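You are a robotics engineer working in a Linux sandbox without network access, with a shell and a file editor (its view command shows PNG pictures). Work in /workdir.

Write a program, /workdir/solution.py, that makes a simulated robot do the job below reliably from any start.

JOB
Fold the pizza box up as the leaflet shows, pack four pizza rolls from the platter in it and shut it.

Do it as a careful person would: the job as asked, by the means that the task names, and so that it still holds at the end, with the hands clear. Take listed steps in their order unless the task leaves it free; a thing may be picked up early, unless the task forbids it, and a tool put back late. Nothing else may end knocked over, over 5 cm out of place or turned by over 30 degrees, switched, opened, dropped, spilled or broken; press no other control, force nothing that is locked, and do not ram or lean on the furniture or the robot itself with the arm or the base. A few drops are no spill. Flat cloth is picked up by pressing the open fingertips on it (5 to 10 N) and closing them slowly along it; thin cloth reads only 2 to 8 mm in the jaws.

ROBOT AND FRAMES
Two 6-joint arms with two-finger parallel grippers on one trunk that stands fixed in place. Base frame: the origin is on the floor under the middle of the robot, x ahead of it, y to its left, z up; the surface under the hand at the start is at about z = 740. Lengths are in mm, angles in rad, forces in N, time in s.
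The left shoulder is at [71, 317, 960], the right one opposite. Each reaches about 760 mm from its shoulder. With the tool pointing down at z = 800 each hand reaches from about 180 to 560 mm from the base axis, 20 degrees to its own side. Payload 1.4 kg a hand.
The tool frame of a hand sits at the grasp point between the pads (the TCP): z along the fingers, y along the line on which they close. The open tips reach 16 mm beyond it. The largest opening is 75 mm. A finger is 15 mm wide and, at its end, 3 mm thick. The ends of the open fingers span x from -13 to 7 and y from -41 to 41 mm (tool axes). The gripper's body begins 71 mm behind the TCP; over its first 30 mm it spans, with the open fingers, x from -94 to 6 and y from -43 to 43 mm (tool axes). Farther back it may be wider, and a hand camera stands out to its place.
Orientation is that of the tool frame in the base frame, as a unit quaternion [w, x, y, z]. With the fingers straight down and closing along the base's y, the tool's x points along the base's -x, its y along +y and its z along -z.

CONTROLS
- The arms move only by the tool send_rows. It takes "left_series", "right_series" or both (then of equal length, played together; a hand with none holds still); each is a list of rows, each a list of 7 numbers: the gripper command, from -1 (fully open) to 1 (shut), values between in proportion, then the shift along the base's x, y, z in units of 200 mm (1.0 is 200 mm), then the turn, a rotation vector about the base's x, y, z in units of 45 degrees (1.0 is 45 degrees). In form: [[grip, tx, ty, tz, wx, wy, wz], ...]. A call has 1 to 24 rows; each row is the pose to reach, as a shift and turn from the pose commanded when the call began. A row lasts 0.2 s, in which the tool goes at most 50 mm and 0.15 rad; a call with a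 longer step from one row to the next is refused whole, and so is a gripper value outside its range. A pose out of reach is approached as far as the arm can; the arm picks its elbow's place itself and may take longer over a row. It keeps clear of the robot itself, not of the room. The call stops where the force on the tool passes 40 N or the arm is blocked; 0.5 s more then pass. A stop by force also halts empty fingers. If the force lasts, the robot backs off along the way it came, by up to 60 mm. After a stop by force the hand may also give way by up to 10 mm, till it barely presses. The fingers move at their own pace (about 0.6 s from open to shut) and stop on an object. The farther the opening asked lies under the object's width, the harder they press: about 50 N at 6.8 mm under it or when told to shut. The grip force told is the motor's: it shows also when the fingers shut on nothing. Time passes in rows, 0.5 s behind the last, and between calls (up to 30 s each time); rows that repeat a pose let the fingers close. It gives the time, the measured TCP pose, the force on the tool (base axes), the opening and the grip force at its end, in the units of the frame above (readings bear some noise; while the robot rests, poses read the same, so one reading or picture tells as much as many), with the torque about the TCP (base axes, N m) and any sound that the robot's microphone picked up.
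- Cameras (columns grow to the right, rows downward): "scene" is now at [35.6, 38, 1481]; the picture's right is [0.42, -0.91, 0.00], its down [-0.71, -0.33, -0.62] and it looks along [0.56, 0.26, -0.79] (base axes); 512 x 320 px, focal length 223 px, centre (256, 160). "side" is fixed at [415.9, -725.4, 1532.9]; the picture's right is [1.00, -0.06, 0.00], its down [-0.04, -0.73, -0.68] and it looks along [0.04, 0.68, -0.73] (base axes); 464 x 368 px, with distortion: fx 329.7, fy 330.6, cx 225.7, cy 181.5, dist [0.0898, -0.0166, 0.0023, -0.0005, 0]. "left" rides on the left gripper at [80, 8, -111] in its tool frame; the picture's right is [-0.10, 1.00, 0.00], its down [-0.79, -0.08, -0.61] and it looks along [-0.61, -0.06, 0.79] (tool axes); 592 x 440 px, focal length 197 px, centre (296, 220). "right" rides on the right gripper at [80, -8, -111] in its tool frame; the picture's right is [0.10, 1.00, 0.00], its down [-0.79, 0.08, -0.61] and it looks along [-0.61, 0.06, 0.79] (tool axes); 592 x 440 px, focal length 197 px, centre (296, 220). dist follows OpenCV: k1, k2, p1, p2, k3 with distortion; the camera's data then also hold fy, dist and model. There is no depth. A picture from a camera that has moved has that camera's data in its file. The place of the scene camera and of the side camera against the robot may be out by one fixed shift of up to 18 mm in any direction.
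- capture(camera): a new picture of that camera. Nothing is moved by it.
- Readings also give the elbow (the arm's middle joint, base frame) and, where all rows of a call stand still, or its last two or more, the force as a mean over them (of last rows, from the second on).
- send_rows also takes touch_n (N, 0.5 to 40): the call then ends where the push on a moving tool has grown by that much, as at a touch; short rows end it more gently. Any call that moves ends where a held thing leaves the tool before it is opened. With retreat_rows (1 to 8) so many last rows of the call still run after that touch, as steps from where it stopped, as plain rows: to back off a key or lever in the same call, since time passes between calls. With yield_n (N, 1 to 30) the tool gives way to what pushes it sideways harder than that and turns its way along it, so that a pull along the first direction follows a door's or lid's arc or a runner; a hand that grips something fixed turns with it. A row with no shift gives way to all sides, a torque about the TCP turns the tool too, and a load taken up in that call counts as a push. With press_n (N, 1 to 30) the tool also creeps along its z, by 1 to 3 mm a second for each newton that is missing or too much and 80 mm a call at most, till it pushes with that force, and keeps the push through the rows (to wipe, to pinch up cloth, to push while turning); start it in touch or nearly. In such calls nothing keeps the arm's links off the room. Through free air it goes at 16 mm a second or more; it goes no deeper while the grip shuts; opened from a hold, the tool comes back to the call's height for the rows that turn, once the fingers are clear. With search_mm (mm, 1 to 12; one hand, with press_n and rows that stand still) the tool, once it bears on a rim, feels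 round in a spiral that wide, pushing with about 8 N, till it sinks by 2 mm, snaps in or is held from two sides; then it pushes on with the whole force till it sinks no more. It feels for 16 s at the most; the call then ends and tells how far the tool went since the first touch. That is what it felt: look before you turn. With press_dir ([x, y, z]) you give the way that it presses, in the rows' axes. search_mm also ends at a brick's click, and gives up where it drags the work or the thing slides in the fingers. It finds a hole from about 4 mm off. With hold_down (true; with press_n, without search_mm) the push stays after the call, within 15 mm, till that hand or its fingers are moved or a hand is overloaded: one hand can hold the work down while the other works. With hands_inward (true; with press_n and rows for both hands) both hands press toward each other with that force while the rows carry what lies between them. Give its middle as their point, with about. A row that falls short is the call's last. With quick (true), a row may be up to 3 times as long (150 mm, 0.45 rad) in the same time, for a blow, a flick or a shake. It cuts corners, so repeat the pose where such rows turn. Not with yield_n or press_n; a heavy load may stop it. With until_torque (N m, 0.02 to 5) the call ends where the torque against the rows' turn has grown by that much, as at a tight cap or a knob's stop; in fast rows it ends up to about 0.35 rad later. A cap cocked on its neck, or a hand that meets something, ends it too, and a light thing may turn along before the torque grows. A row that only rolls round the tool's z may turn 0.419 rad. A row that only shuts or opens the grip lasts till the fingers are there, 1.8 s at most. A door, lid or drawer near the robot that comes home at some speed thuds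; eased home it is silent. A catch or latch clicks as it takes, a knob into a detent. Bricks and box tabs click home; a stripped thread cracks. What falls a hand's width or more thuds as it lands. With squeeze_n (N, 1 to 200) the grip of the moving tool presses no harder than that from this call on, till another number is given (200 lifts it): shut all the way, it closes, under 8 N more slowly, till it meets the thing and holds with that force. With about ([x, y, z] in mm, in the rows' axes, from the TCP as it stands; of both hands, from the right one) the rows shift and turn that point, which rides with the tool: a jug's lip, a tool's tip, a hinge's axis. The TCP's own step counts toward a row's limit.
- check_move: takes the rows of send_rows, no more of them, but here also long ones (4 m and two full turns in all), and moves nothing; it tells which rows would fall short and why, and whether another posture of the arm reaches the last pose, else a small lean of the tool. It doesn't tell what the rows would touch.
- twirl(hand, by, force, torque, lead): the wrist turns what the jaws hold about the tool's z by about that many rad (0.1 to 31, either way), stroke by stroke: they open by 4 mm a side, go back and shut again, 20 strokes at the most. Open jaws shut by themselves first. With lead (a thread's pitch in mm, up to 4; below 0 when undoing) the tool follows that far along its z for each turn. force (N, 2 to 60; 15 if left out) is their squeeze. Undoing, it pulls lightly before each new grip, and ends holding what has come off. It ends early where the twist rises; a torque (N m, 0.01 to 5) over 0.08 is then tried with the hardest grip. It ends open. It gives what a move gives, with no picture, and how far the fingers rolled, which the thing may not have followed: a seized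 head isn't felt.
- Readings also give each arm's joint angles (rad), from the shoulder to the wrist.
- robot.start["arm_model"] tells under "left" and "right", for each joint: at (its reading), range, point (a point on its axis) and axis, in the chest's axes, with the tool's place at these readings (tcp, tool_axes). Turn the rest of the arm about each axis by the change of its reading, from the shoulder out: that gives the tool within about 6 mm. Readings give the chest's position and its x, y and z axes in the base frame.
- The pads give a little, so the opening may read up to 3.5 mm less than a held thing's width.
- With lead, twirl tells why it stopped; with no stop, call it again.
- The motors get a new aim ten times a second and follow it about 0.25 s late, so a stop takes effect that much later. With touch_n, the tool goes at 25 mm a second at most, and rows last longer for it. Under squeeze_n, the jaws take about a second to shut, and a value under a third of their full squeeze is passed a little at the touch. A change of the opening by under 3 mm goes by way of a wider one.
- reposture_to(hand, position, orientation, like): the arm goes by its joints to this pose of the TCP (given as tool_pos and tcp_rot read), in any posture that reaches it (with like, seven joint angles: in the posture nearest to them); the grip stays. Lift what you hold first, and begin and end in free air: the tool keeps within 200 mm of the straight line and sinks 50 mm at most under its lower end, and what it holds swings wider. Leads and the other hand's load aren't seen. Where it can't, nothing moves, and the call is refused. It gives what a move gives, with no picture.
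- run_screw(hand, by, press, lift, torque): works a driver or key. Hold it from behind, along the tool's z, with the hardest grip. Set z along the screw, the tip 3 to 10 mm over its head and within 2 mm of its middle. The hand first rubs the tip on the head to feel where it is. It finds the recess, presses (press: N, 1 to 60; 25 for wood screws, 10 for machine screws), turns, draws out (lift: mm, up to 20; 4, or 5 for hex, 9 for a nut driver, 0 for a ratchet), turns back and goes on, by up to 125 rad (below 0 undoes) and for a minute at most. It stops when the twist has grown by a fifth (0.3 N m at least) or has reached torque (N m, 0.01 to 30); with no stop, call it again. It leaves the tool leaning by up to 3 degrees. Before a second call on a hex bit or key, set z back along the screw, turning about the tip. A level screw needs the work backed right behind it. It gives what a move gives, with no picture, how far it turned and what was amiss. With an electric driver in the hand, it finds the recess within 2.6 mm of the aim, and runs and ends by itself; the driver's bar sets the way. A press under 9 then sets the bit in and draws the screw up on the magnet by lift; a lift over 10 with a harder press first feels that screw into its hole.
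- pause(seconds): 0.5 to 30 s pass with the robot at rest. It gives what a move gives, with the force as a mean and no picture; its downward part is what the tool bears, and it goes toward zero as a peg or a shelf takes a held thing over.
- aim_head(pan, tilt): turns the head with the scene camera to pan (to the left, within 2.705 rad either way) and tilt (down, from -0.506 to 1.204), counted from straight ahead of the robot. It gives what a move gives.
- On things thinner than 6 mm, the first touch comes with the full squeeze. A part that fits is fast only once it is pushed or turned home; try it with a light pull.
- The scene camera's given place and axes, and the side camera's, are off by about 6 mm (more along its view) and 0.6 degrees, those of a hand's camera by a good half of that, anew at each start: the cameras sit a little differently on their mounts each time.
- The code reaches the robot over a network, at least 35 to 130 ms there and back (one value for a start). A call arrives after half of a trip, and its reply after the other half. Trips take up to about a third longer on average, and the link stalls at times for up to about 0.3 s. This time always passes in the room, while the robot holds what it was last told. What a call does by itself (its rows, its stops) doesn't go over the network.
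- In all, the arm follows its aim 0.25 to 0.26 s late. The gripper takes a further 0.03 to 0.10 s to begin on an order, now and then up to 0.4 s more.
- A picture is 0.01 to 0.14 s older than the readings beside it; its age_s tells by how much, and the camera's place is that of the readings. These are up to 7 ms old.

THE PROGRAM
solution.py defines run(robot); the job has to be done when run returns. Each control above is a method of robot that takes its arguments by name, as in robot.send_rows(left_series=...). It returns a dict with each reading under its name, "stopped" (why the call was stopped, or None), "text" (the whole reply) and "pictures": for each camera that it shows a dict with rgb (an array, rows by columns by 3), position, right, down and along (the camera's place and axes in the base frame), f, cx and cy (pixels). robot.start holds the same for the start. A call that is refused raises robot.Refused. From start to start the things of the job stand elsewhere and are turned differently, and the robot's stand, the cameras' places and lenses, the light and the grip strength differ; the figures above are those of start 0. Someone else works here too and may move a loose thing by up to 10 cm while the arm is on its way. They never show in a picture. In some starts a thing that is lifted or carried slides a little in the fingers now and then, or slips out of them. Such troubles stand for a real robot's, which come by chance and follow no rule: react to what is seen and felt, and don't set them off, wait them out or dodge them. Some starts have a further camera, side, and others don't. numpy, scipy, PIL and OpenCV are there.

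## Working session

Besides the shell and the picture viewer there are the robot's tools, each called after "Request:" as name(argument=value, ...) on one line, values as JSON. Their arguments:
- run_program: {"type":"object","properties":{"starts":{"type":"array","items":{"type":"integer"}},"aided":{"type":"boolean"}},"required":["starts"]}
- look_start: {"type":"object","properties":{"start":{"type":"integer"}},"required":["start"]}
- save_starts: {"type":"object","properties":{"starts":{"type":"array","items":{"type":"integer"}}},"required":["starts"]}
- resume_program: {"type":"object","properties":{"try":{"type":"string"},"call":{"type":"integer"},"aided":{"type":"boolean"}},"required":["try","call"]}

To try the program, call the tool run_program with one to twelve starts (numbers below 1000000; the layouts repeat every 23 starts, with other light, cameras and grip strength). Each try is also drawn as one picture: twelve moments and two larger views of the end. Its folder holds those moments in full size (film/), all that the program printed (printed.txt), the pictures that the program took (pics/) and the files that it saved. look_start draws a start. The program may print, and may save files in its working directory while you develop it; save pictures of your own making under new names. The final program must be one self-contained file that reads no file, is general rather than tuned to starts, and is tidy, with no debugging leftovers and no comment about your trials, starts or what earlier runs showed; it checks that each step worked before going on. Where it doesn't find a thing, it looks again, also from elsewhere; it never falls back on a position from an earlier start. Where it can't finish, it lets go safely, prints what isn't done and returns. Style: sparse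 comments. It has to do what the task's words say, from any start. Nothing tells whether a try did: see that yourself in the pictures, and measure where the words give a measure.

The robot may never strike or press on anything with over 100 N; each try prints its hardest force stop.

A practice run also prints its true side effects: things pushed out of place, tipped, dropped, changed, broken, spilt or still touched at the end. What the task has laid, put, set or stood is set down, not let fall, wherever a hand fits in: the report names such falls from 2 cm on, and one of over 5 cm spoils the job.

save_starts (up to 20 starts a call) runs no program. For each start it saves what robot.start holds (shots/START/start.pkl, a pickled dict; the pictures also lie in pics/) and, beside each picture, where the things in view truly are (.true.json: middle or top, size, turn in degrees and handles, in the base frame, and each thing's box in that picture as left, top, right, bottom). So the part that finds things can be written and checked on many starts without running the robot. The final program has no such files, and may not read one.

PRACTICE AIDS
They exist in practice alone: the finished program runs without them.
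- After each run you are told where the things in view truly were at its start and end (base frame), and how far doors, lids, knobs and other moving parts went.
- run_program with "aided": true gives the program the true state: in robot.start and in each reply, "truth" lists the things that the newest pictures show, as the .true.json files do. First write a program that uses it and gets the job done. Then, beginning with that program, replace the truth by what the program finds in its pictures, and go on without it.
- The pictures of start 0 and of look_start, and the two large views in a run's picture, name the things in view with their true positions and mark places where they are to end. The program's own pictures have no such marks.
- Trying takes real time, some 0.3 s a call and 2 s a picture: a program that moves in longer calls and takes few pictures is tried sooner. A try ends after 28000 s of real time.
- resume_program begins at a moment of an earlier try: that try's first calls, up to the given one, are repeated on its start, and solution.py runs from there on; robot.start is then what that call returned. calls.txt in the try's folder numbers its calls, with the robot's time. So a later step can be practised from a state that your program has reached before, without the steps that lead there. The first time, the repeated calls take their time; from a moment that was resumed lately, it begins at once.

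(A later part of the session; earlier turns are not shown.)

Request:
resume_program(try="062_start58", call=538, aided=true)

```text
start 58: the program ran to its end; ended at 851 s after 38 calls; force stops 0; side effects: pizza roll2 broken; pizza roll4 broken; picture: runs/065_start58/film.png
truly, at the start (base frame, mm): pizza box middle [390.0, -195.0, 741.0], turned -178.0 degrees; pizza roll middle [379.0, 193.0, 754.0], turned -41.0 degrees; pizza box inside top [390.0, -197.0, 743.0], turned -178.0 degrees; pizza roll middle [506.0, 207.0, 754.0], turned -161.0 degrees; pizza roll middle [441.0, 264.0, 754.0], turned 119.0 degrees; pizza roll middle [444.0, 136.0, 754.0], turned 39.0 degrees; pizza box right front ear middle [270.0, -76.0, 741.0], turned to -0.0 degrees (shut 90.0, open 0.0); pizza box right side middle [274.0, -199.0, 741.0], turned to 0.0 degrees (shut 90.0, open 0.0); pizza box front wall middle [386.0, -74.0, 741.0], turned to -0.0 degrees (shut 90.0, open 0.0); pizza box wall top middle [385.0, -47.0, 741.0], turned to -0.0 degrees (shut 90.0, open 0.0); pizza box inner wall middle [384.0, -20.0, 741.0], turned to 0.0 degrees (shut 90.0, open 0.0); platter middle [443.0, 200.0, 745.0], turned -41.0 degrees; pizza box right back ear middle [278.0, -319.0, 741.0], turned to 0.0 degrees (shut 90.0, open 0.0); pizza box left front ear middle [501.0, -69.0, 741.0], turned to -0.0 degrees (shut 90.0, open 0.0); pizza box back wall middle [394.0, -316.0, 741.0], turned to -0.0 degrees (shut 90.0, open 0.0); pizza box left side middle [505.0, -192.0, 741.0], turned to 0.0 degrees (shut 90.0, open 0.0)
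truly, at the end (base frame, mm): pizza box middle [354.0, -164.0, 741.0], turned -180.0 degrees; pizza box inside top [354.0, -165.0, 743.0], turned -180.0 degrees; pizza box wall top middle [354.0, -70.0, 790.0], turned to 77.4 degrees (shut 90.0, open 0.0); pizza box front wall middle [354.0, -67.0, 766.0], turned to 89.6 degrees (shut 90.0, open 0.0); pizza box inner wall middle [354.0, -74.0, 767.0], turned to 101.6 degrees (shut 90.0, open 0.0); pizza box lid flap middle [354.0, -78.0, 763.0], turned to 86.7 degrees (shut 90.0, open 0.0); pizza box lid middle [354.0, -170.0, 786.0], turned to 93.3 degrees (shut 90.0, open 0.0); pizza box right front ear middle [291.0, -71.0, 766.0], turned to 89.6 degrees (shut 90.0, open 0.0); pizza box left side middle [446.0, -163.0, 766.0], turned to 89.5 degrees (shut 90.0, open 0.0); pizza box right lid wing middle [267.0, -168.0, 767.0], turned to 87.8 degrees (shut 90.0, open 0.0); pizza box right side middle [263.0, -164.0, 766.0], turned to 89.5 degrees (shut 90.0, open 0.0); pizza box back wall middle [355.0, -261.0, 766.0], turned to 88.7 degrees (shut 90.0, open 0.0); pizza box right back ear middle [290.0, -256.0, 766.0], turned to 91.4 degrees (shut 90.0, open 0.0); platter middle [443.0, 200.0, 745.0], turned -41.0 degrees; pizza box leaflet middle [780.0, -207.0, 873.0], turned -94.0 degrees
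truly, parts that move: pizza box right front ear turns from 90 (shut) to 0 (open) degrees: -0 at the start, -0 to 89.6 on the way, 89.6 at the end; pizza box right side turns from 90 (shut) to 0 (open) degrees: 0 at the start, 0 to 89.5 on the way, 89.5 at the end; pizza box front wall turns from 90 (shut) to 0 (open) degrees: -0 at the start, -0 to 89.6 on the way, 89.6 at the end; pizza box wall top turns from 90 (shut) to 0 (open) degrees: -0 at the start, -0 to 77.4 on the way, 77.4 at the end; pizza box inner wall turns from 90 (shut) to 0 (open) degrees: 0 at the start, 0 to 102.5 on the way, 101.6 at the end; pizza box right back ear turns from 90 (shut) to 0 (open) degrees: 0 at the start, 0 to 91.8 on the way, 91.4 at the end; pizza box left front ear turns from 90 (shut) to 0 (open) degrees: -0 at the start, -0 to -0 on the way, -0 at the end; pizza box back wall turns from 90 (shut) to 0 (open) degrees: -0 at the start, -0 to 89 on the way, 88.7 at the end
```

```bash
cd /workdir; dev/o - 34 | cut -c1-180; ls $(ls -d runs/* | tail -1)/pics | grep png
```

```text
72 BW 90 piv[355.0, -257.0, 789.0] t762.3 r[  -5.8 -117.    92.8] ph64 g0.0/40 F[-4. -0.  1.] box[ 354 -161  741],0,0 LID=70 FL=55 fW=87 nW=88
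tip 107.73340684996043 89.6016260275538
ready t765.5 l[117.2   1.2  73.4] ph90 g0.0/40 F[-2. -5. -2.] box[ 354 -161  741],0,0 FL=55 LID=70 fW=87 nW=88
tuck[108.  75.] BW 91 piv[355.0, -257.0, 789.0] t767.1 l[108.9  -1.7  71.5] ph90 g0.0/41 F[ 1. -1.  1.] box[ 354 -161  741],0,0 FL=58 LID=70 fW=87 nW=88
[53.7]
tuck[97. 69.] BW 90 piv[355.0, -257.0, 789.0] t768.9 l[101.4  -1.3  64.5] ph90 g0.0/40 F[ 0. -3. -0.] box[ 354 -161  741],0,0 FL=72 LID=71 fW=87 nW=88
[47.3]
tuck[87. 64.] BW 89 piv[355.0, -258.0, 789.0] t770.6 l[89.8 -0.5 58.5] ph90 g0.0/40 F[-1. -6. -2.] box[ 354 -161  741],0,0 FL=89 LID=72 fW=87 nW=88
[38.5]
tuck[77. 59.] BW 89 piv[355.0, -259.0, 789.0] t772.4 l[78.1  0.1 55.5] ph90 g0.0/40 F[ 5.  1. -2.] box[ 354 -161  741],0,0 FL=105 LID=72 fW=87 nW=88
[29.4]
76 BW 89 piv[355.0, -258.0, 789.0] t774.0 r[  -4.8 -117.    89.5] ph66 g0.0/40 F[3. 3. 6.] box[ 354 -161  741],0,0 FL=107 LID=72 fW=87 nW=88
80 BW 88 piv[355.0, -260.0, 789.0] t775.6 r[  -5.6 -118.3   78.3] ph68 g0.0/40 F[-1.  3.  4.] box[ 354 -162  741],0,0 FL=106 LID=80 fW=87 nW=88
tuck[84 59] BW 88 piv[355.0, -260.0, 789.0] t777.2 l[81.8  2.7 57.2] ph90 g0.0/40 F[-1. -1. -1.] box[ 354 -162  741],0,0 FL=102 LID=80 fW=87 nW=88
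85 BW 87 piv[355.0, -263.0, 789.0] t778.8 r[  -6.4 -121.    67.5] ph69 g0.0/40 F[-0.  1.  3.] box[ 354 -163  741],0,0 FL=90 LID=87 fW=87 nW=88
out BW 87 piv[355.0, -263.0, 789.0] t780.0 l[116.    0.   85.1] ph90 g0.0/40 F[4. 6. 0.] box[ 354 -164  741],0,0 LID=87 FL=90 nW=88 BW=87 nBE=89
88 BW 87 piv[355.0, -262.0, 789.0] t780.8 r[  -6.5 -123.7   59.2] ph69 g0.0/40 F[-0.  1.  2.] box[ 354 -164  741],0,0 LID=90 FL=90 nW=88 BW=88 nBE=90
92 BW -272 piv[355.0, -262.0, 789.0] t781.6 r[  -6.4 -124.4   51.2] ph70 g0.0/40 F[-0.  0.  4.] box[ 354 -164  741],0,0 LID=92 FL=88 nW=88 BW=88 nBE=91
95 BW -271 piv[355.0, -261.0, 789.0] t783.2 r[  -7.1 -124.7   48.7] ph70 g0.0/40 F[-0.  0.  6.] box[ 354 -164  741],0,0 LID=93 FL=87 nW=88 BW=89 nBE=92
MARK down 566
off5 BW -271 piv[355.0, -261.0, 789.0] t784.4 r[26.2 -2.9 65.2] ph75 g0.0/40 F[ 0.  1. -0.] box[ 354 -164  741],0,0 LID=93 FL=87 nW=88 BW=89 nBE=91
off10 BW -271 piv[355.0, -261.0, 789.0] t785.1 r[25.8 -2.6 69.8] ph75 g0.0/40 F[ 1. -0. -2.] box[ 354 -164  741],0,0 LID=93 FL=87 nW=88 BW=89 nBE=91
off20 BW -271 piv[355.0, -261.0, 789.0] t786.1 r[26.  -2.1 78.7] ph75 g0.0/39 F[ 0. -0. -1.] box[ 354 -164  741],0,0 LID=93 FL=87 nW=88 BW=89 nBE=91
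off40 BW -271 piv[355.0, -261.0, 789.0] t787.3 r[25.9 -2.7 99.5] ph75 g0.0/41 F[-1.  1. -2.] box[ 354 -164  741],0,0 LID=93 FL=87 nW=88 BW=89 nBE=91
off70 BW -271 piv[355.0, -261.0, 789.0] t788.7 r[ 25.7  -2.8 129. ] ph75 g0.0/41 F[-0. -0. -2.] box[ 354 -164  741],0,0 FL=87 LID=93 nW=88 BW=89 nBE=91
later BW -271 piv[355.0, -261.0, 789.0] t791.4 r[ 25.8  -2.8 128.9] ph75 g0.0/40 F[ 0. -1. -2.] box[ 354 -164  741],0,0 FL=87 LID=93 nW=88 BW=89 nBE=91
later BW -271 piv[355.0, -261.0, 789.0] t800.0 r[ 25.8  -3.1 129.1] ph75 g0.0/40 F[-0. -1. -2.] box[ 354 -164  741],0,0 FL=87 LID=93 nW=88 BW=89 nBE=91
later BW -271 piv[355.0, -261.0, 789.0] t820.5 r[ 25.7  -3.6 129.5] ph75 g0.0/40 F[-1. -0. -0.] box[ 354 -164  741],0,0 FL=87 LID=93 nW=88 BW=89 nBE=91
later BW -271 piv[355.0, -261.0, 789.0] t851.1 r[ 25.7  -3.9 130. ] ph75 g0.0/41 F[-0.  0. -1.] box[ 354 -164  741],0,0 FL=87 LID=93 nW=88 BW=89 nBE=91
604_right.png
627_left.png
638_left.png
```

```bash
cd /workdir; ls; ls dev; wc -l dev/*.py; ls runs | tail -5
```

```text
dev
pics
runs
shots
solution.py
start0
tmp
bot.py
bot2.py
bot3.py
cal2.py
cal3.py
cal4.py
calfit.py
core.py
est.py
exp.py
job.py
kin.py
mont.py
o
rep.py
v.py
vis0.py
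world.py
   58 dev/bot.py
   38 dev/bot2.py
   89 dev/bot3.py
   18 dev/cal2.py
   26 dev/cal3.py
   18 dev/cal4.py
   28 dev/calfit.py
  190 dev/core.py
  228 dev/est.py
    3 dev/exp.py
  235 dev/job.py
   65 dev/kin.py
   18 dev/mont.py
   16 dev/rep.py
   12 dev/v.py
   58 dev/vis0.py
   56 dev/world.py
 1156 total
061_start58
062_start58
063_start58
064_start58
065_start58
```

```bash
cd /workdir/dev; cat kin.py est.py
```

```text
import numpy as np
from scipy.spatial.transform import Rotation as Rot
rad=np.radians
def unit(v):
    v=np.asarray(v,float); return v/np.linalg.norm(v)
def rotv(w):
    w=np.asarray(w,float); a=np.sqrt(w@w)
    if a<1e-12: return np.eye(3)
    x,y,z=w/a; K=np.array([[0,-z,y],[z,0,-x],[-y,x,0]])
    return np.eye(3)+np.sin(a)*K+(1-np.cos(a))*K@K
def logr(R): return Rot.from_matrix(R).as_rotvec()
def rx(a): return rotv([rad(a),0,0])
def ry(a): return rotv([0,rad(a),0])
def rz(a): return rotv([0,0,rad(a)])
def T(R=None,p=(0,0,0)):
    M=np.eye(4); M[:3,3]=p
    if R is not None: M[:3,:3]=R
    return M
def inv(M): return T(M[:3,:3].T,-M[:3,:3].T@M[:3,3])
def ap(M,P): return np.asarray(P,float)@M[:3,:3].T+M[:3,3]
def about(p,w):
    R=rotv(w); p=np.asarray(p,float); return T(R,p-R@p)
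DOWN=np.diag([-1.,1,-1])
J=[0,1,3,4,5,6]
class Chain:
    def __init__(s,start,h):
        m=start['arm_model'][h]; c=np.array(start['chest position'])
        s.q0=np.array(m['at'])[J]; s.lim=np.array(m['range'])[J]
        s.pt=np.array(m['point'])[J]+c; s.ax=np.array([unit(m['axis'][j]) for j in J])
        U,_,V=np.linalg.svd(np.array(m['tool_axes']).T)
        s.M=T(U@V,np.array(m['tcp'])+c)
    def fk(s,q,full=False):
        A=np.eye(4); P=[];W=[]
        for i in range(6):
            P.append(ap(A,s.pt[i])); W.append(A[:3,:3]@s.ax[i])
            A=A@about(s.pt[i],s.ax[i]*(q[i]-s.q0[i]))
        A=A@s.M
        return (A,np.array(P),np.array(W)) if full else A
def pose_of(r,h):
    q=r[h+'_tcp_rot']; return T(Rot.from_quat([*q[1:],q[0]]).as_matrix(),r[h+'_tool_pos'])

SIGN={'left':-1,'right':1}
LIM=np.array([[-2.583,3.019],[-1.535,2.059],[.035,3.054],[-1.535,1.535],[.035,3.106],[-2.059,2.059]])
L1,L2,A2=264.,np.hypot(245,60),np.arctan2(60,245)
def ik(h,M):
    """joints and the least margin to a limit (rad); margin<0 where out of reach"""
    s=SIGN[h]; R=M[:3,:3]
    W=M[:3,3]+R@[-44,0,-166.3]-[60,-300*s,960]
    psi=np.arctan2(W[1],W[0])
    B=rotv([0,0,-psi])@R@DOWN
    al=np.arcsin(np.clip(-B[1,2],-1,1)); ph=np.arctan2(B[0,2],B[2,2]); be=np.arctan2(B[1,0],B[1,1])
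    r=np.hypot(W[0],W[1])-20+74*np.sin(ph); z=W[2]+74*np.cos(ph)
    D=np.hypot(r,z); c=(D*D-L1*L1-L2*L2)/(2*L1*L2)
    e=np.arccos(np.clip(c,-1,1))
    q2=np.arctan2(r,z)-np.arctan2(L2*np.sin(e),L1+L2*np.cos(e))
    q3=e+A2
    q=np.array([s*psi,q2,q3,ph-q2-q3+np.pi,np.pi/2-s*al,-s*be])
    m=min((q-LIM[:,0]).min(),(LIM[:,1]-q).min(),(L1+L2-8-D)/100)
    return q,m
def fk(h,q,full=False):
    s=SIGN[h]; A=T(rotv([0,0,s*q[0]]),[60,-300*s,960]); F=[A]
    for p,w in(([20,0,0],[0,q[1],0]),([0,0,264],[0,q[2]-np.pi/2,0]),([245,0,60],[0,q[3]-np.pi/2,0]),([0,0,-74],[-s*(q[4]-np.pi/2),0,0]),([0,0,0],[0,0,-s*q[5]])):
        A=A@T(rotv(w),p); F.append(A)
    A=A@T(DOWN,[-44,0,-166.3])
    return (A,F) if full else A
from kin import *
import cv2
from scipy.ndimage import map_coordinates
H=('left','right')
def camT(p):
    U,_,V=np.linalg.svd(np.c_[p['right'],p['down'],p['along']]); return T(U@V,p['position'])
def proj(p,Pc): return Pc[...,:2]/np.maximum(Pc[...,2:],1)*p['f']+[p['cx']-.5,p['cy']-.5]
def both(half): return half+[(x,-y) for x,y in half[::-1]]
# name: parent, point on the crease, way from the crease into the panel, outline
PANELS={'base':(None,(0,0),(1,0),both([(96.6,91.6),(-96.6,91.6)])),
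 'FW':('base',(96.6,0),(1,0),both([(144.7,92.5),(96.6,92.5)])),
 'WT':('FW',(144.7,0),(1,0),both([(151.3,88.5),(144.7,88.5)])),
 'IW':('WT',(151.3,0),(1,0),both([(196.5,33),(199.5,35),(199.5,66.5),(196.5,68.5),(196.5,86.5),(151.3,88.5)])),
 'BW':('base',(-96.6,0),(-1,0),both([(-96.6,91.6),(-144.7,91.6)])),
 'LID':('BW',(-144.7,0),(-1,0),both([(-144.7,87),(-328,87)])),
 'FL':('LID',(-328,0),(-1,0),both([(-328,81.5),(-367.3,71)]))}
for k,m in(('n',1),('f',-1)):
    for name,parent,pt,way,poly in(
        ('S','base',(0,91.6),(0,1),[(93.2,91.6),(93.2,140),(-93.4,140),(-93.4,91.6)]),
        ('FE',k+'S',(93.2,116),(1,0),[(93.2,94.9),(152.5,94.9),(152.5,127.3),(133.5,137.9),(93.2,137.9)]),
        ('BE',k+'S',(-93.4,116),(-1,0),[(-93.4,138),(-130,138),(-149,127.5),(-149,94.7),(-93.4,94.7)]),
        ('W','LID',(-236,87),(0,1),[(-150,87),(-153,96),(-159,104),(-169,112.5),(-180,119.5),(-196,126.8),(-305,126.8),(-321.5,87)])):
        PANELS[k+name]=(parent,(pt[0],m*pt[1]),(way[0],m*way[1]),[(x,m*y) for x,y in poly][::m])
NAMES=list(PANELS); HINGES=NAMES[1:]
UP=np.array([0,0,1.])
def frames(ang):
    """flat blank coordinates -> box frame, for each panel; the card's middle plane is z = 0"""
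    F={'base':T(None,[0,0,1.5])}
    for n,a in zip(HINGES,ang):
        par,pt,way,_=PANELS[n]; F[n]=F[par]@about([*pt,0],np.cross([*way,0],UP)*a)
    return F
def build():
    P=[];N=[];I=[];K=[];hull=[]
    for i,n in enumerate(NAMES):
        par,pt,way,poly=PANELS[n]; rings=[poly]
        if n=='base': rings+=[[(87.5,m*32),(87.5,m*68.5),(91.4,m*68.5),(91.4,m*32)][::m] for m in(1,-1)]
        lines=[PANELS[c][1:3] for c in HINGES if PANELS[c][0]==n]
        for ring in rings:
            for a,b in zip(ring,ring[1:]+ring[:1]):
                a,b=np.array(a,float),np.array(b,float); l=np.linalg.norm(b-a); d=(b-a)/l
                on=lambda pt,way:abs((a-pt)@way)+abs((b-pt)@way)<.1
                if any(on(*ln) for ln in lines): continue
                cnt=int(l/4)
                for t in(np.arange(cnt)+.5)/max(cnt,1):
                    P.append([*(a+(b-a)*t),0]); N.append([d[1],-d[0],0]); I.append(i); K.append(par is not None and on(pt,way))
        v=cv2.convexHull(np.float32(poly))[:,0].astype(float); e=np.roll(v,-1,0)-v; nn=np.c_[e[:,1],-e[:,0]]/np.linalg.norm(e,axis=1)[:,None]
        nn*=np.sign(((v-v.mean(0))*nn).sum(1))[:,None]; hull.append((nn,(nn*v).sum(1)))
    for y in np.arange(-86,87,4.): P.append([146.2,y,0]); N.append([1,0,0]); I.append(1); K.append(True)
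    return np.array(P),np.array(N),np.array(I),np.array(K),hull
EP,EN,EI,ECREASE,HULL=build()
FRONT=dict(FW=89.6,WT=80,IW=100,nFE=90,fFE=90,nS=88.7,fS=88.7)
SHOWN={False:~ECREASE,True:(~ECREASE|(EP[:,0]==146.2))&~np.isin(EI,[NAMES.index(n) for n in('base','WT','IW','nFE','fFE')])}
def under(n,root): return n is not None and(n==root or under(PANELS[n][0],root))
MOVES=np.array([[under(n,h) for h in HINGES] for n in NAMES])
def cast(Fw,eye,P):
    """for rays from eye through P: distance past P of the hit on each panel (inf: none)"""
    out=np.full((len(P),len(NAMES)),np.inf); D=np.linalg.norm(P-eye,axis=1)
    for i,(A,(nn,c)) in enumerate(zip(Fw,HULL)):
        e=(eye-A[:3,3])@A[:3,:3]; d=(P-eye)@A[:3,:3]; t=-e[2]/(d[:,2]+1e-9)
        hit=(t>0)&((e[:2]+t[:,None]*d[:,:2])@nn.T<c).all(1); out[hit,i]=((t-1)*D)[hit]
    return out
def edges(B,ang,eye):
    F=frames(ang); Fw=np.array([B@F[n] for n in NAMES]); A=Fw[EI]
    P=np.einsum('nij,nj->ni',A[:,:3,:3],EP)+A[:,:3,3]; N=np.einsum('nij,nj->ni',A[:,:3,:3],EN); Z=A[:,:3,2]
    view=eye-P; view/=np.linalg.norm(view,axis=1)[:,None]
    face=(Z*view).sum(1); Zc=Z*np.sign(face)[:,None]*1.5
    P1=P+Zc; P2=np.where(((N*view).sum(1)>0)[:,None],P-Zc,P1); D=np.cross(Z,N)
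    out=np.cross(D,view); out/=np.linalg.norm(out,axis=1)[:,None]+1e-9; out*=np.sign((out*N).sum(1))[:,None]
    hit=cast(Fw,eye,P1); hit[np.arange(len(P)),EI]=np.inf
    seen=hit.min(1)>-3
    back=cast(Fw,eye,P2+out*1.5); back[np.arange(len(P)),EI]=np.inf
    free=np.isinf(back.min(1))|((back.min(1)<5)&(abs(face)>.2))
    return P1,P2,D,out,seen,free,Fw
def axes(h,q):
    A,F=fk(h,q,True); s=SIGN[h]
    return A,np.array([f[:3,3] for f in F]),np.array([f[:3,:3]@a for f,a in zip(F,([0,0,s],[0,1,0],[0,1,0],[0,1,0],[-s,0,0],[0,0,-s]))])
def colours(rgb):
    """masks of the blue table and of whitish things, whatever the colour cast"""
    R,G,B=cv2.GaussianBlur(rgb.astype(np.float32),(0,0),1.2).transpose(2,0,1); lev=np.percentile(R,97); white=(R>.85*lev)&(R<250)
    blue=(B-R)/(B+R+10); green=(G-(R+B)/2)/(G+10); blue-=np.median(blue[white]); green-=np.median(green[white])
    return (blue>.1)&(B>.3*lev),(blue<.085)&(blue>-.11)&(abs(green)<.05)&(R>.45*lev)
def samples(ang):
    """points on the card, and points on the table around it"""
    F=frames(ang); g=np.stack(np.meshgrid(np.arange(-396,240,16.),np.arange(-168,169,16.)),-1).reshape(-1,2); on=[]; foot=np.zeros((340,640),np.uint8)
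    for n,(nn,c) in zip(NAMES,HULL):
        k=(g@nn.T-c).max(1)<-3; on.append(ap(F[n],np.c_[g[k],np.zeros(k.sum())]))
        cv2.fillPoly(foot,[np.int32(ap(F[n],[(*v,0) for v in PANELS[n][3]])[:,:2]+[400,170])],1)
    d=cv2.distanceTransform(1-foot,cv2.DIST_L2,3)[np.int_(g[:,1]+170),np.int_(g[:,0]+400)]; k=(d>4)&(d<36)
    return np.vstack(on),np.c_[g[k],np.zeros(k.sum())]
def locate(pic,C,ang,around,reach,turn,count=4):
    """the likeliest places (x, y, yaw) of the box in a picture"""
    on,off=samples(ang); P=np.vstack([on,off]); ring=np.arange(len(P))>=len(on); Ci=inv(C); h,w=pic.g.shape
    table,card=(m&(pic.hidden==0) for m in colours(pic.p['rgb'])); value=np.pad(np.float32([card-3.*table,1.5*table-.7*card]),((0,0),(1,1),(1,1)))
    def rate(centre,reach,step,turn,dturn):
        d=np.arange(-reach,reach+.1,step); xy=np.stack(np.meshgrid(d,d),-1).reshape(-1,2)+centre[:2]; out=[]; shift=np.float32(np.c_[xy,np.full(len(xy),740)]@Ci[:3,:3].T+Ci[:3,3])
        for a in centre[2]+rad(np.arange(-turn,turn+.1,dturn)):
            u=proj(pic.p,shift[:,None]+np.float32(P@(Ci[:3,:3]@rotv([0,0,a])).T)[None])+1.5
            out.append(np.c_[value[np.int_(ring),np.clip(u[...,1],0,h+1).astype(int),np.clip(u[...,0],0,w+1).astype(int)].sum(1),xy,np.full(len(xy),a)])
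        return np.vstack(out)
    rated=rate(np.array(around),reach,14,turn,5); best=[]
    for k in range(count):
        top=rated[rated[:,0].argmax(),1:]; fine=rate(top,12,4,4.5,1.5); best.append(fine[fine[:,0].argmax()])
        rated=rated[np.linalg.norm((rated[:,1:]-top)*[1,1,150],axis=1)>40]
    return sorted(best,key=lambda t:-t[0])
class Pic:
    def __init__(s,p,hidden):
        s.p=p; s.hidden=hidden; im=p['rgb'].astype(np.float32); s.g=cv2.GaussianBlur(im[...,0],(0,0),.7)
        s.lev=np.percentile(s.g,85)
        s.dark=hidden|cv2.dilate(cv2.morphologyEx((im.max(2)<.42*s.lev).astype(np.uint8),cv2.MORPH_OPEN,np.ones((6,6))),np.ones((7,7)))
    def search(s,x,n,rg,free):
        R=np.ceil(rg.max())+1; t=np.arange(-R,R+.1,.5); X=x[:,None]+t[None,:,None]*n[:,None]
        G=map_coordinates(s.g,[X[...,1],X[...,0]],order=1,cval=np.nan); K=map_coordinates(s.dark,[X[...,1],X[...,0]],order=0,cval=1)
        d=np.nan_to_num((G[:,:-2]-G[:,2:])/(G[:,:-2]+G[:,2:]+20)*2)*(K[:,1:-1]==0); t=t[1:-1]
        d=np.where(free[:,None],d,abs(d))
        k=np.clip((np.sqrt(np.maximum(d,0))*np.exp(-.5*(t/rg[:,None])**2)*(abs(t)<=rg[:,None])).argmax(1),1,len(t)-2); i=np.arange(len(k)); a,b,c=d[i,k-1],d[i,k],d[i,k+1]
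        ok=(b>np.where(free,.06,.035))&(b>=a*.9)&(b>=c*.9)&(a>0)&(c>0)&(K[:,len(t)//2+1]==0)
        return t[k]+np.clip(.25*(a-c)/np.minimum(a-2*b+c,-1e-6),-.5,.5),ok*b,K[:,len(t)//2+1]==0
def gravity(h,q):
    _,pt,ax=axes(h,q); _,F=fk(h,q,True); out=np.zeros(6)
    for i,c,m in((1,[0,0,132],1.3),(2,[122,0,55],1.),(3,[0,0,-50],.45),(4,[0,0,-10],.4),(5,[-10,0,-75],.75)):
        out[:i+1]+=(np.cross(ap(F[i],c)-pt[:i+1],[0,0,-9.81e-3*m])*ax[:i+1]).sum(1)
    return (out-[0,10.5,5,0,0,0])[1:5]
# state: box x, y, yaw, table height; hinges; then for each arm its errors
BOX,ANG=slice(0,4),slice(4,18); NX=66
def part(a,b): return {h:slice(18+24*i+a,18+24*i+b) for i,h in enumerate(H)}
OFF,PLAY,CAM,SHIFT,TILT,SAG=part(0,6),part(6,12),part(12,15),part(15,18),part(18,20),part(20,24)
SPLAY=rad([.2,.15,.2,.45,.45,.35])
class Est:
    locked=False
    def lock(s):
        s.locked=True
        for n,a in FRONT.items(): s.guess(n,a,.2)
    def __init__(s,start):
        s.x=np.zeros(NX); sd=np.zeros(NX); s.x[3]=740; sd[BOX]=[18,18,.04,1.5]; sd[ANG]=1e-3
        for h in H:
            sd[OFF[h]]=rad([.8,.8,.8,3,2,3.5]); sd[PLAY[h]]=SPLAY; sd[CAM[h]]=rad(.4); sd[SHIFT[h]]=15; sd[TILT[h]]=rad(.5); sd[SAG[h]]=rad([.04,.05,.25,.3])
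            s.x[SAG[h]]=rad([.04,.06,.85,.85]); s.x[TILT[h]]=rad([0,-.6])
        sd[SHIFT['right']][:2]=1; s.P=np.diag(sd**2); s.TC={}; s.q={h:None for h in H}
    def box(s,x=None):
        x=s.x if x is None else x
        return T(rotv([0,0,x[2]]),[x[0],x[1],x[3]])
    def ang(s,n): return np.degrees(s.x[4+HINGES.index(n)])
    def guess(s,n,deg,sd):
        i=4+HINGES.index(n); s.x[i]=rad(deg); s.P[i]=0; s.P[:,i]=0; s.P[i,i]=rad(sd)**2
    def shake(s,mm,deg): s.P[[0,1,2],[0,1,2]]+=[mm**2,mm**2,rad(deg)**2]
    def dq(s,h,q,x):
        return x[OFF[h]]+x[PLAY[h]]+np.r_[0,x[SAG[h]]*gravity(h,q),0]
    def mount(s,h,x): return T(None,x[SHIFT[h]])@about([400,0,760],[*x[TILT[h]],0])
    def true(s,h,q): return s.mount(h,s.x)@fk(h,q+s.dq(h,q,s.x))
    def aim(s,h,M):
        q=ik(h,inv(s.mount(h,s.x))@M)[0]; return fk(h,q-s.dq(h,q,s.x))
    def moved(s,h,q):
        if s.q[h] is not None:
            rho=np.ones(NX); rho[PLAY[h]]=np.exp(-abs(q-s.q[h])/.15-abs(q-s.q[h]).max()/1.)
            s.x*=rho; s.P*=np.outer(rho,rho); i=np.arange(NX)[PLAY[h]]; s.P[i,i]+=SPLAY**2*(1-rho[i]**2)
        s.q[h]=q; i=np.arange(NX)[ANG]; s.P[i,i]+=rad(.5)**2*(s.x[ANG]>.1)*[not(s.locked and n in FRONT) for n in HINGES]
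    def camera(s,h,q,x):
        A,pt,ax=axes(h,q+s.dq(h,q,x)); M=s.mount(h,x); A=M@A
        return about(A[:3,3],A[:3,:3]@x[CAM[h]])@A@s.TC[h],A,ap(M,pt),ax@M[:3,:3].T
    def lines(s,h,q,p,x):
        C,A,pt,ax=s.camera(h,q,x); B=s.box(x); Ci=inv(C)
        P1,P2,D,out,seen,free,Fw=edges(B,x[ANG],C[:3,3]); Pc=ap(Ci,P1); u=proj(p,Pc)
        seen&=SHOWN[s.locked]&(Pc[:,2]>25)&(u>2).all(1)&(u<np.array(p['rgb'].shape[1::-1])-3).all(1)
        t=proj(p,ap(Ci,P1+D*.5))-u; ln=np.linalg.norm(t,axis=1)+1e-9; n=np.c_[t[:,1],-t[:,0]]/ln[:,None]
        n*=np.sign(((proj(p,ap(Ci,P1+out*.5))-u)*n).sum(1))[:,None]
        w2=np.maximum(((proj(p,ap(Ci,P2))-u)*n).sum(1),0)
        z=np.maximum(Pc[:,2],1); g=(np.c_[n,-(n*Pc[:,:2]).sum(1)/z]*p['f']/z[:,None])@C[:3,:3].T
        mom=np.cross(P1,g); spin=lambda pt,ax:mom@ax.T-g@np.cross(ax,pt).T
        Jm=np.zeros((len(u),NX)); Jm[:,[0,1,3]]=g; Jm[:,2:3]=spin(B[None,:3,3],UP[None])
        hp=np.array([ap(f,[*PANELS[k][1],0]) for f,k in zip(Fw[1:],HINGES)]); ha=np.array([f[:3,:3]@np.cross([*PANELS[k][2],0],UP) for f,k in zip(Fw[1:],HINGES)])
        Jm[:,ANG]=spin(hp,ha)*MOVES[EI]
        Jm[:,OFF[h]]=Jm[:,PLAY[h]]=-spin(pt,ax); Jm[:,CAM[h]]=-spin(A[:3,3],A[:3,:3].T)
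        Jm[:,SHIFT[h]]=-g; Jm[:,TILT[h]]=-spin([400,0,760],np.eye(3)[:2]); Jm[:,SAG[h]]=Jm[:,OFF[h]][:,1:5]*gravity(h,q)
        k=np.where(seen)[0]
        return k,u[k],n[k],w2[k],free[k],Jm[k],np.minimum(ln[k]*8/4,1)
    def place(s,xya,mm,deg):
        s.x[:3]=xya; s.P[:3]=0; s.P[:,:3]=0; s.shake(mm,deg)
    def update(s,h,q,pic,skip=(),start=None,draw=None):
        """fits the card's outline to a picture; gives the points that fit, their share and the surprise"""
        x=(s.x if start is None else start).copy(); Pi=np.linalg.inv(s.P); Pn=s.P; use=np.array([not any(under(n,r) for r in skip) for n in NAMES])
        for loose in(1000,400,150,60,25,10,4,2,1,1):
            k,u,n,w2,free,Jm,dens=s.lines(h,q,pic.p,x)
            if len(k)<10: s.share={}; return 0,0,9
            rg=np.clip(3*np.sqrt(((Jm@Pn)*Jm).sum(1))+1.5+w2/2,2,45)
            if start is not None: rg=np.minimum(rg,6+w2/2)
            off,ok,clear=pic.search(u+n*w2[:,None]/2,n,rg,free); off+=w2/2; ok=(ok>0)&use[EI[k]]; clear&=use[EI[k]]
            dx=np.zeros(NX)
            for _ in range(4):
                r=off-Jm@dx; r=np.where(abs(r-w2)<abs(r),r-w2,r); sig=np.maximum(rg/4,.6)
                w=ok*dens/(1+(r/sig)**2)/(2.*loose)/(1+.3*w2)
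                Hs=Pi+Jm.T@(Jm*w[:,None]); dx+=np.linalg.solve(Hs,Jm.T@(w*r)-Pi@(x+dx-s.x))
            x+=dx; Pn=np.linalg.inv(Hs)
        good=ok&(abs(r)<1.2); d=x-s.x; chi=d@Pi@d
        s.share={NAMES[i]:(int(good[EI[k]==i].sum()),int(clear[EI[k]==i].sum())) for i in set(EI[k])}
        s.x,s.P=x,(Pn+Pn.T)/2
        if draw:
            im=cv2.resize(pic.p['rgb'][...,::-1],None,fx=2,fy=2,interpolation=cv2.INTER_CUBIC)
            for a,g,c in zip(u,good,clear): cv2.circle(im,tuple(int(v) for v in np.round(a*2+.5)),1,(0,200,0) if g else(0,0,255) if c else(255,100,0),-1)
            cv2.imwrite(draw,im[::-1,::-1])
        return int(good.sum()),round(float(good.sum()/max(clear.sum(),1)),2),round(float(chi),1)
    def scan(s,h,q,pic,name,angles):
        """how well the picture shows the outline with one hinge at each of these angles"""
        x=s.x.copy(); j=HINGES.index(name); out=[]
        for a in angles:
            x[4+j]=rad(a); k,u,n,w2,free,_,dens=s.lines(h,q,pic.p,x)
            if len(k)==0: out.append(0); continue
            off,edge,clear=pic.search(u+n*w2[:,None]/2,n,2.5+w2/2,free); r=np.maximum(abs(off)-w2/2,0)
            out.append((dens*(np.minimum(edge/.12,1)*np.exp(-r**2/8)-.5*clear)).sum())
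        return np.array(out)
TIP=np.array([[5.6,38.5,15.6],[5.6,-38.5,15.6]])
def tip_px(p,TC,P):
    """end of the dark finger nearest to the tool point P, or None"""
    x=proj(p,ap(inv(TC),[P,np.add(P,[-5,0,-20])])); d=unit(x[0]-x[1]); e=np.array([-d[1],d[0]])
    a=np.arange(-22,16,.25); b=np.arange(-16,16,.25); X=x[0]+a[:,None,None]*d+b[None,:,None]*e
    G=map_coordinates(p['rgb'].max(2).astype(np.float32),[X[...,1],X[...,0]],order=1)
    lo,hi=np.percentile(G,3),np.median(G[-30:])
    n,lab=cv2.connectedComponents((G<lo+.5*(hi-lo)).astype(np.uint8))
    if n<2 or hi-lo<50: return None
    m=lab==np.bincount(lab[0],minlength=n)[1:].argmax()+1; i=np.where(m.any(1))[0].max()
    if i>len(a)-8 or i<25 or m[i-10].sum()>30 or m[i-24].sum()>48 or m[i-8].sum()<8: return None
    return x[0]+a[i]*d+b[np.where(m[i-5:i+1])[1]].mean()*e
def hand_eye(pics,TC):
    """the camera's place on the hand, from where it shows the open fingertips"""
    t=[[u for u in(tip_px(p,TC,q) for p in pics) if u is not None] for q in TIP]
    if not(t[0] and t[1]): return None
    t=np.array([np.median(u,0) for u in t]); f=lambda x:(proj(pics[0],ap(inv(T(None,x)@TC),TIP))-t).ravel(); x=np.zeros(3)
    for _ in range(4): x-=np.linalg.lstsq(np.array([f(x+e*.1)-f(x) for e in np.eye(3)]).T*10,f(x),rcond=None)[0]
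    return T(None,x)@TC if abs(f(x)).max()<1.5 else None
```

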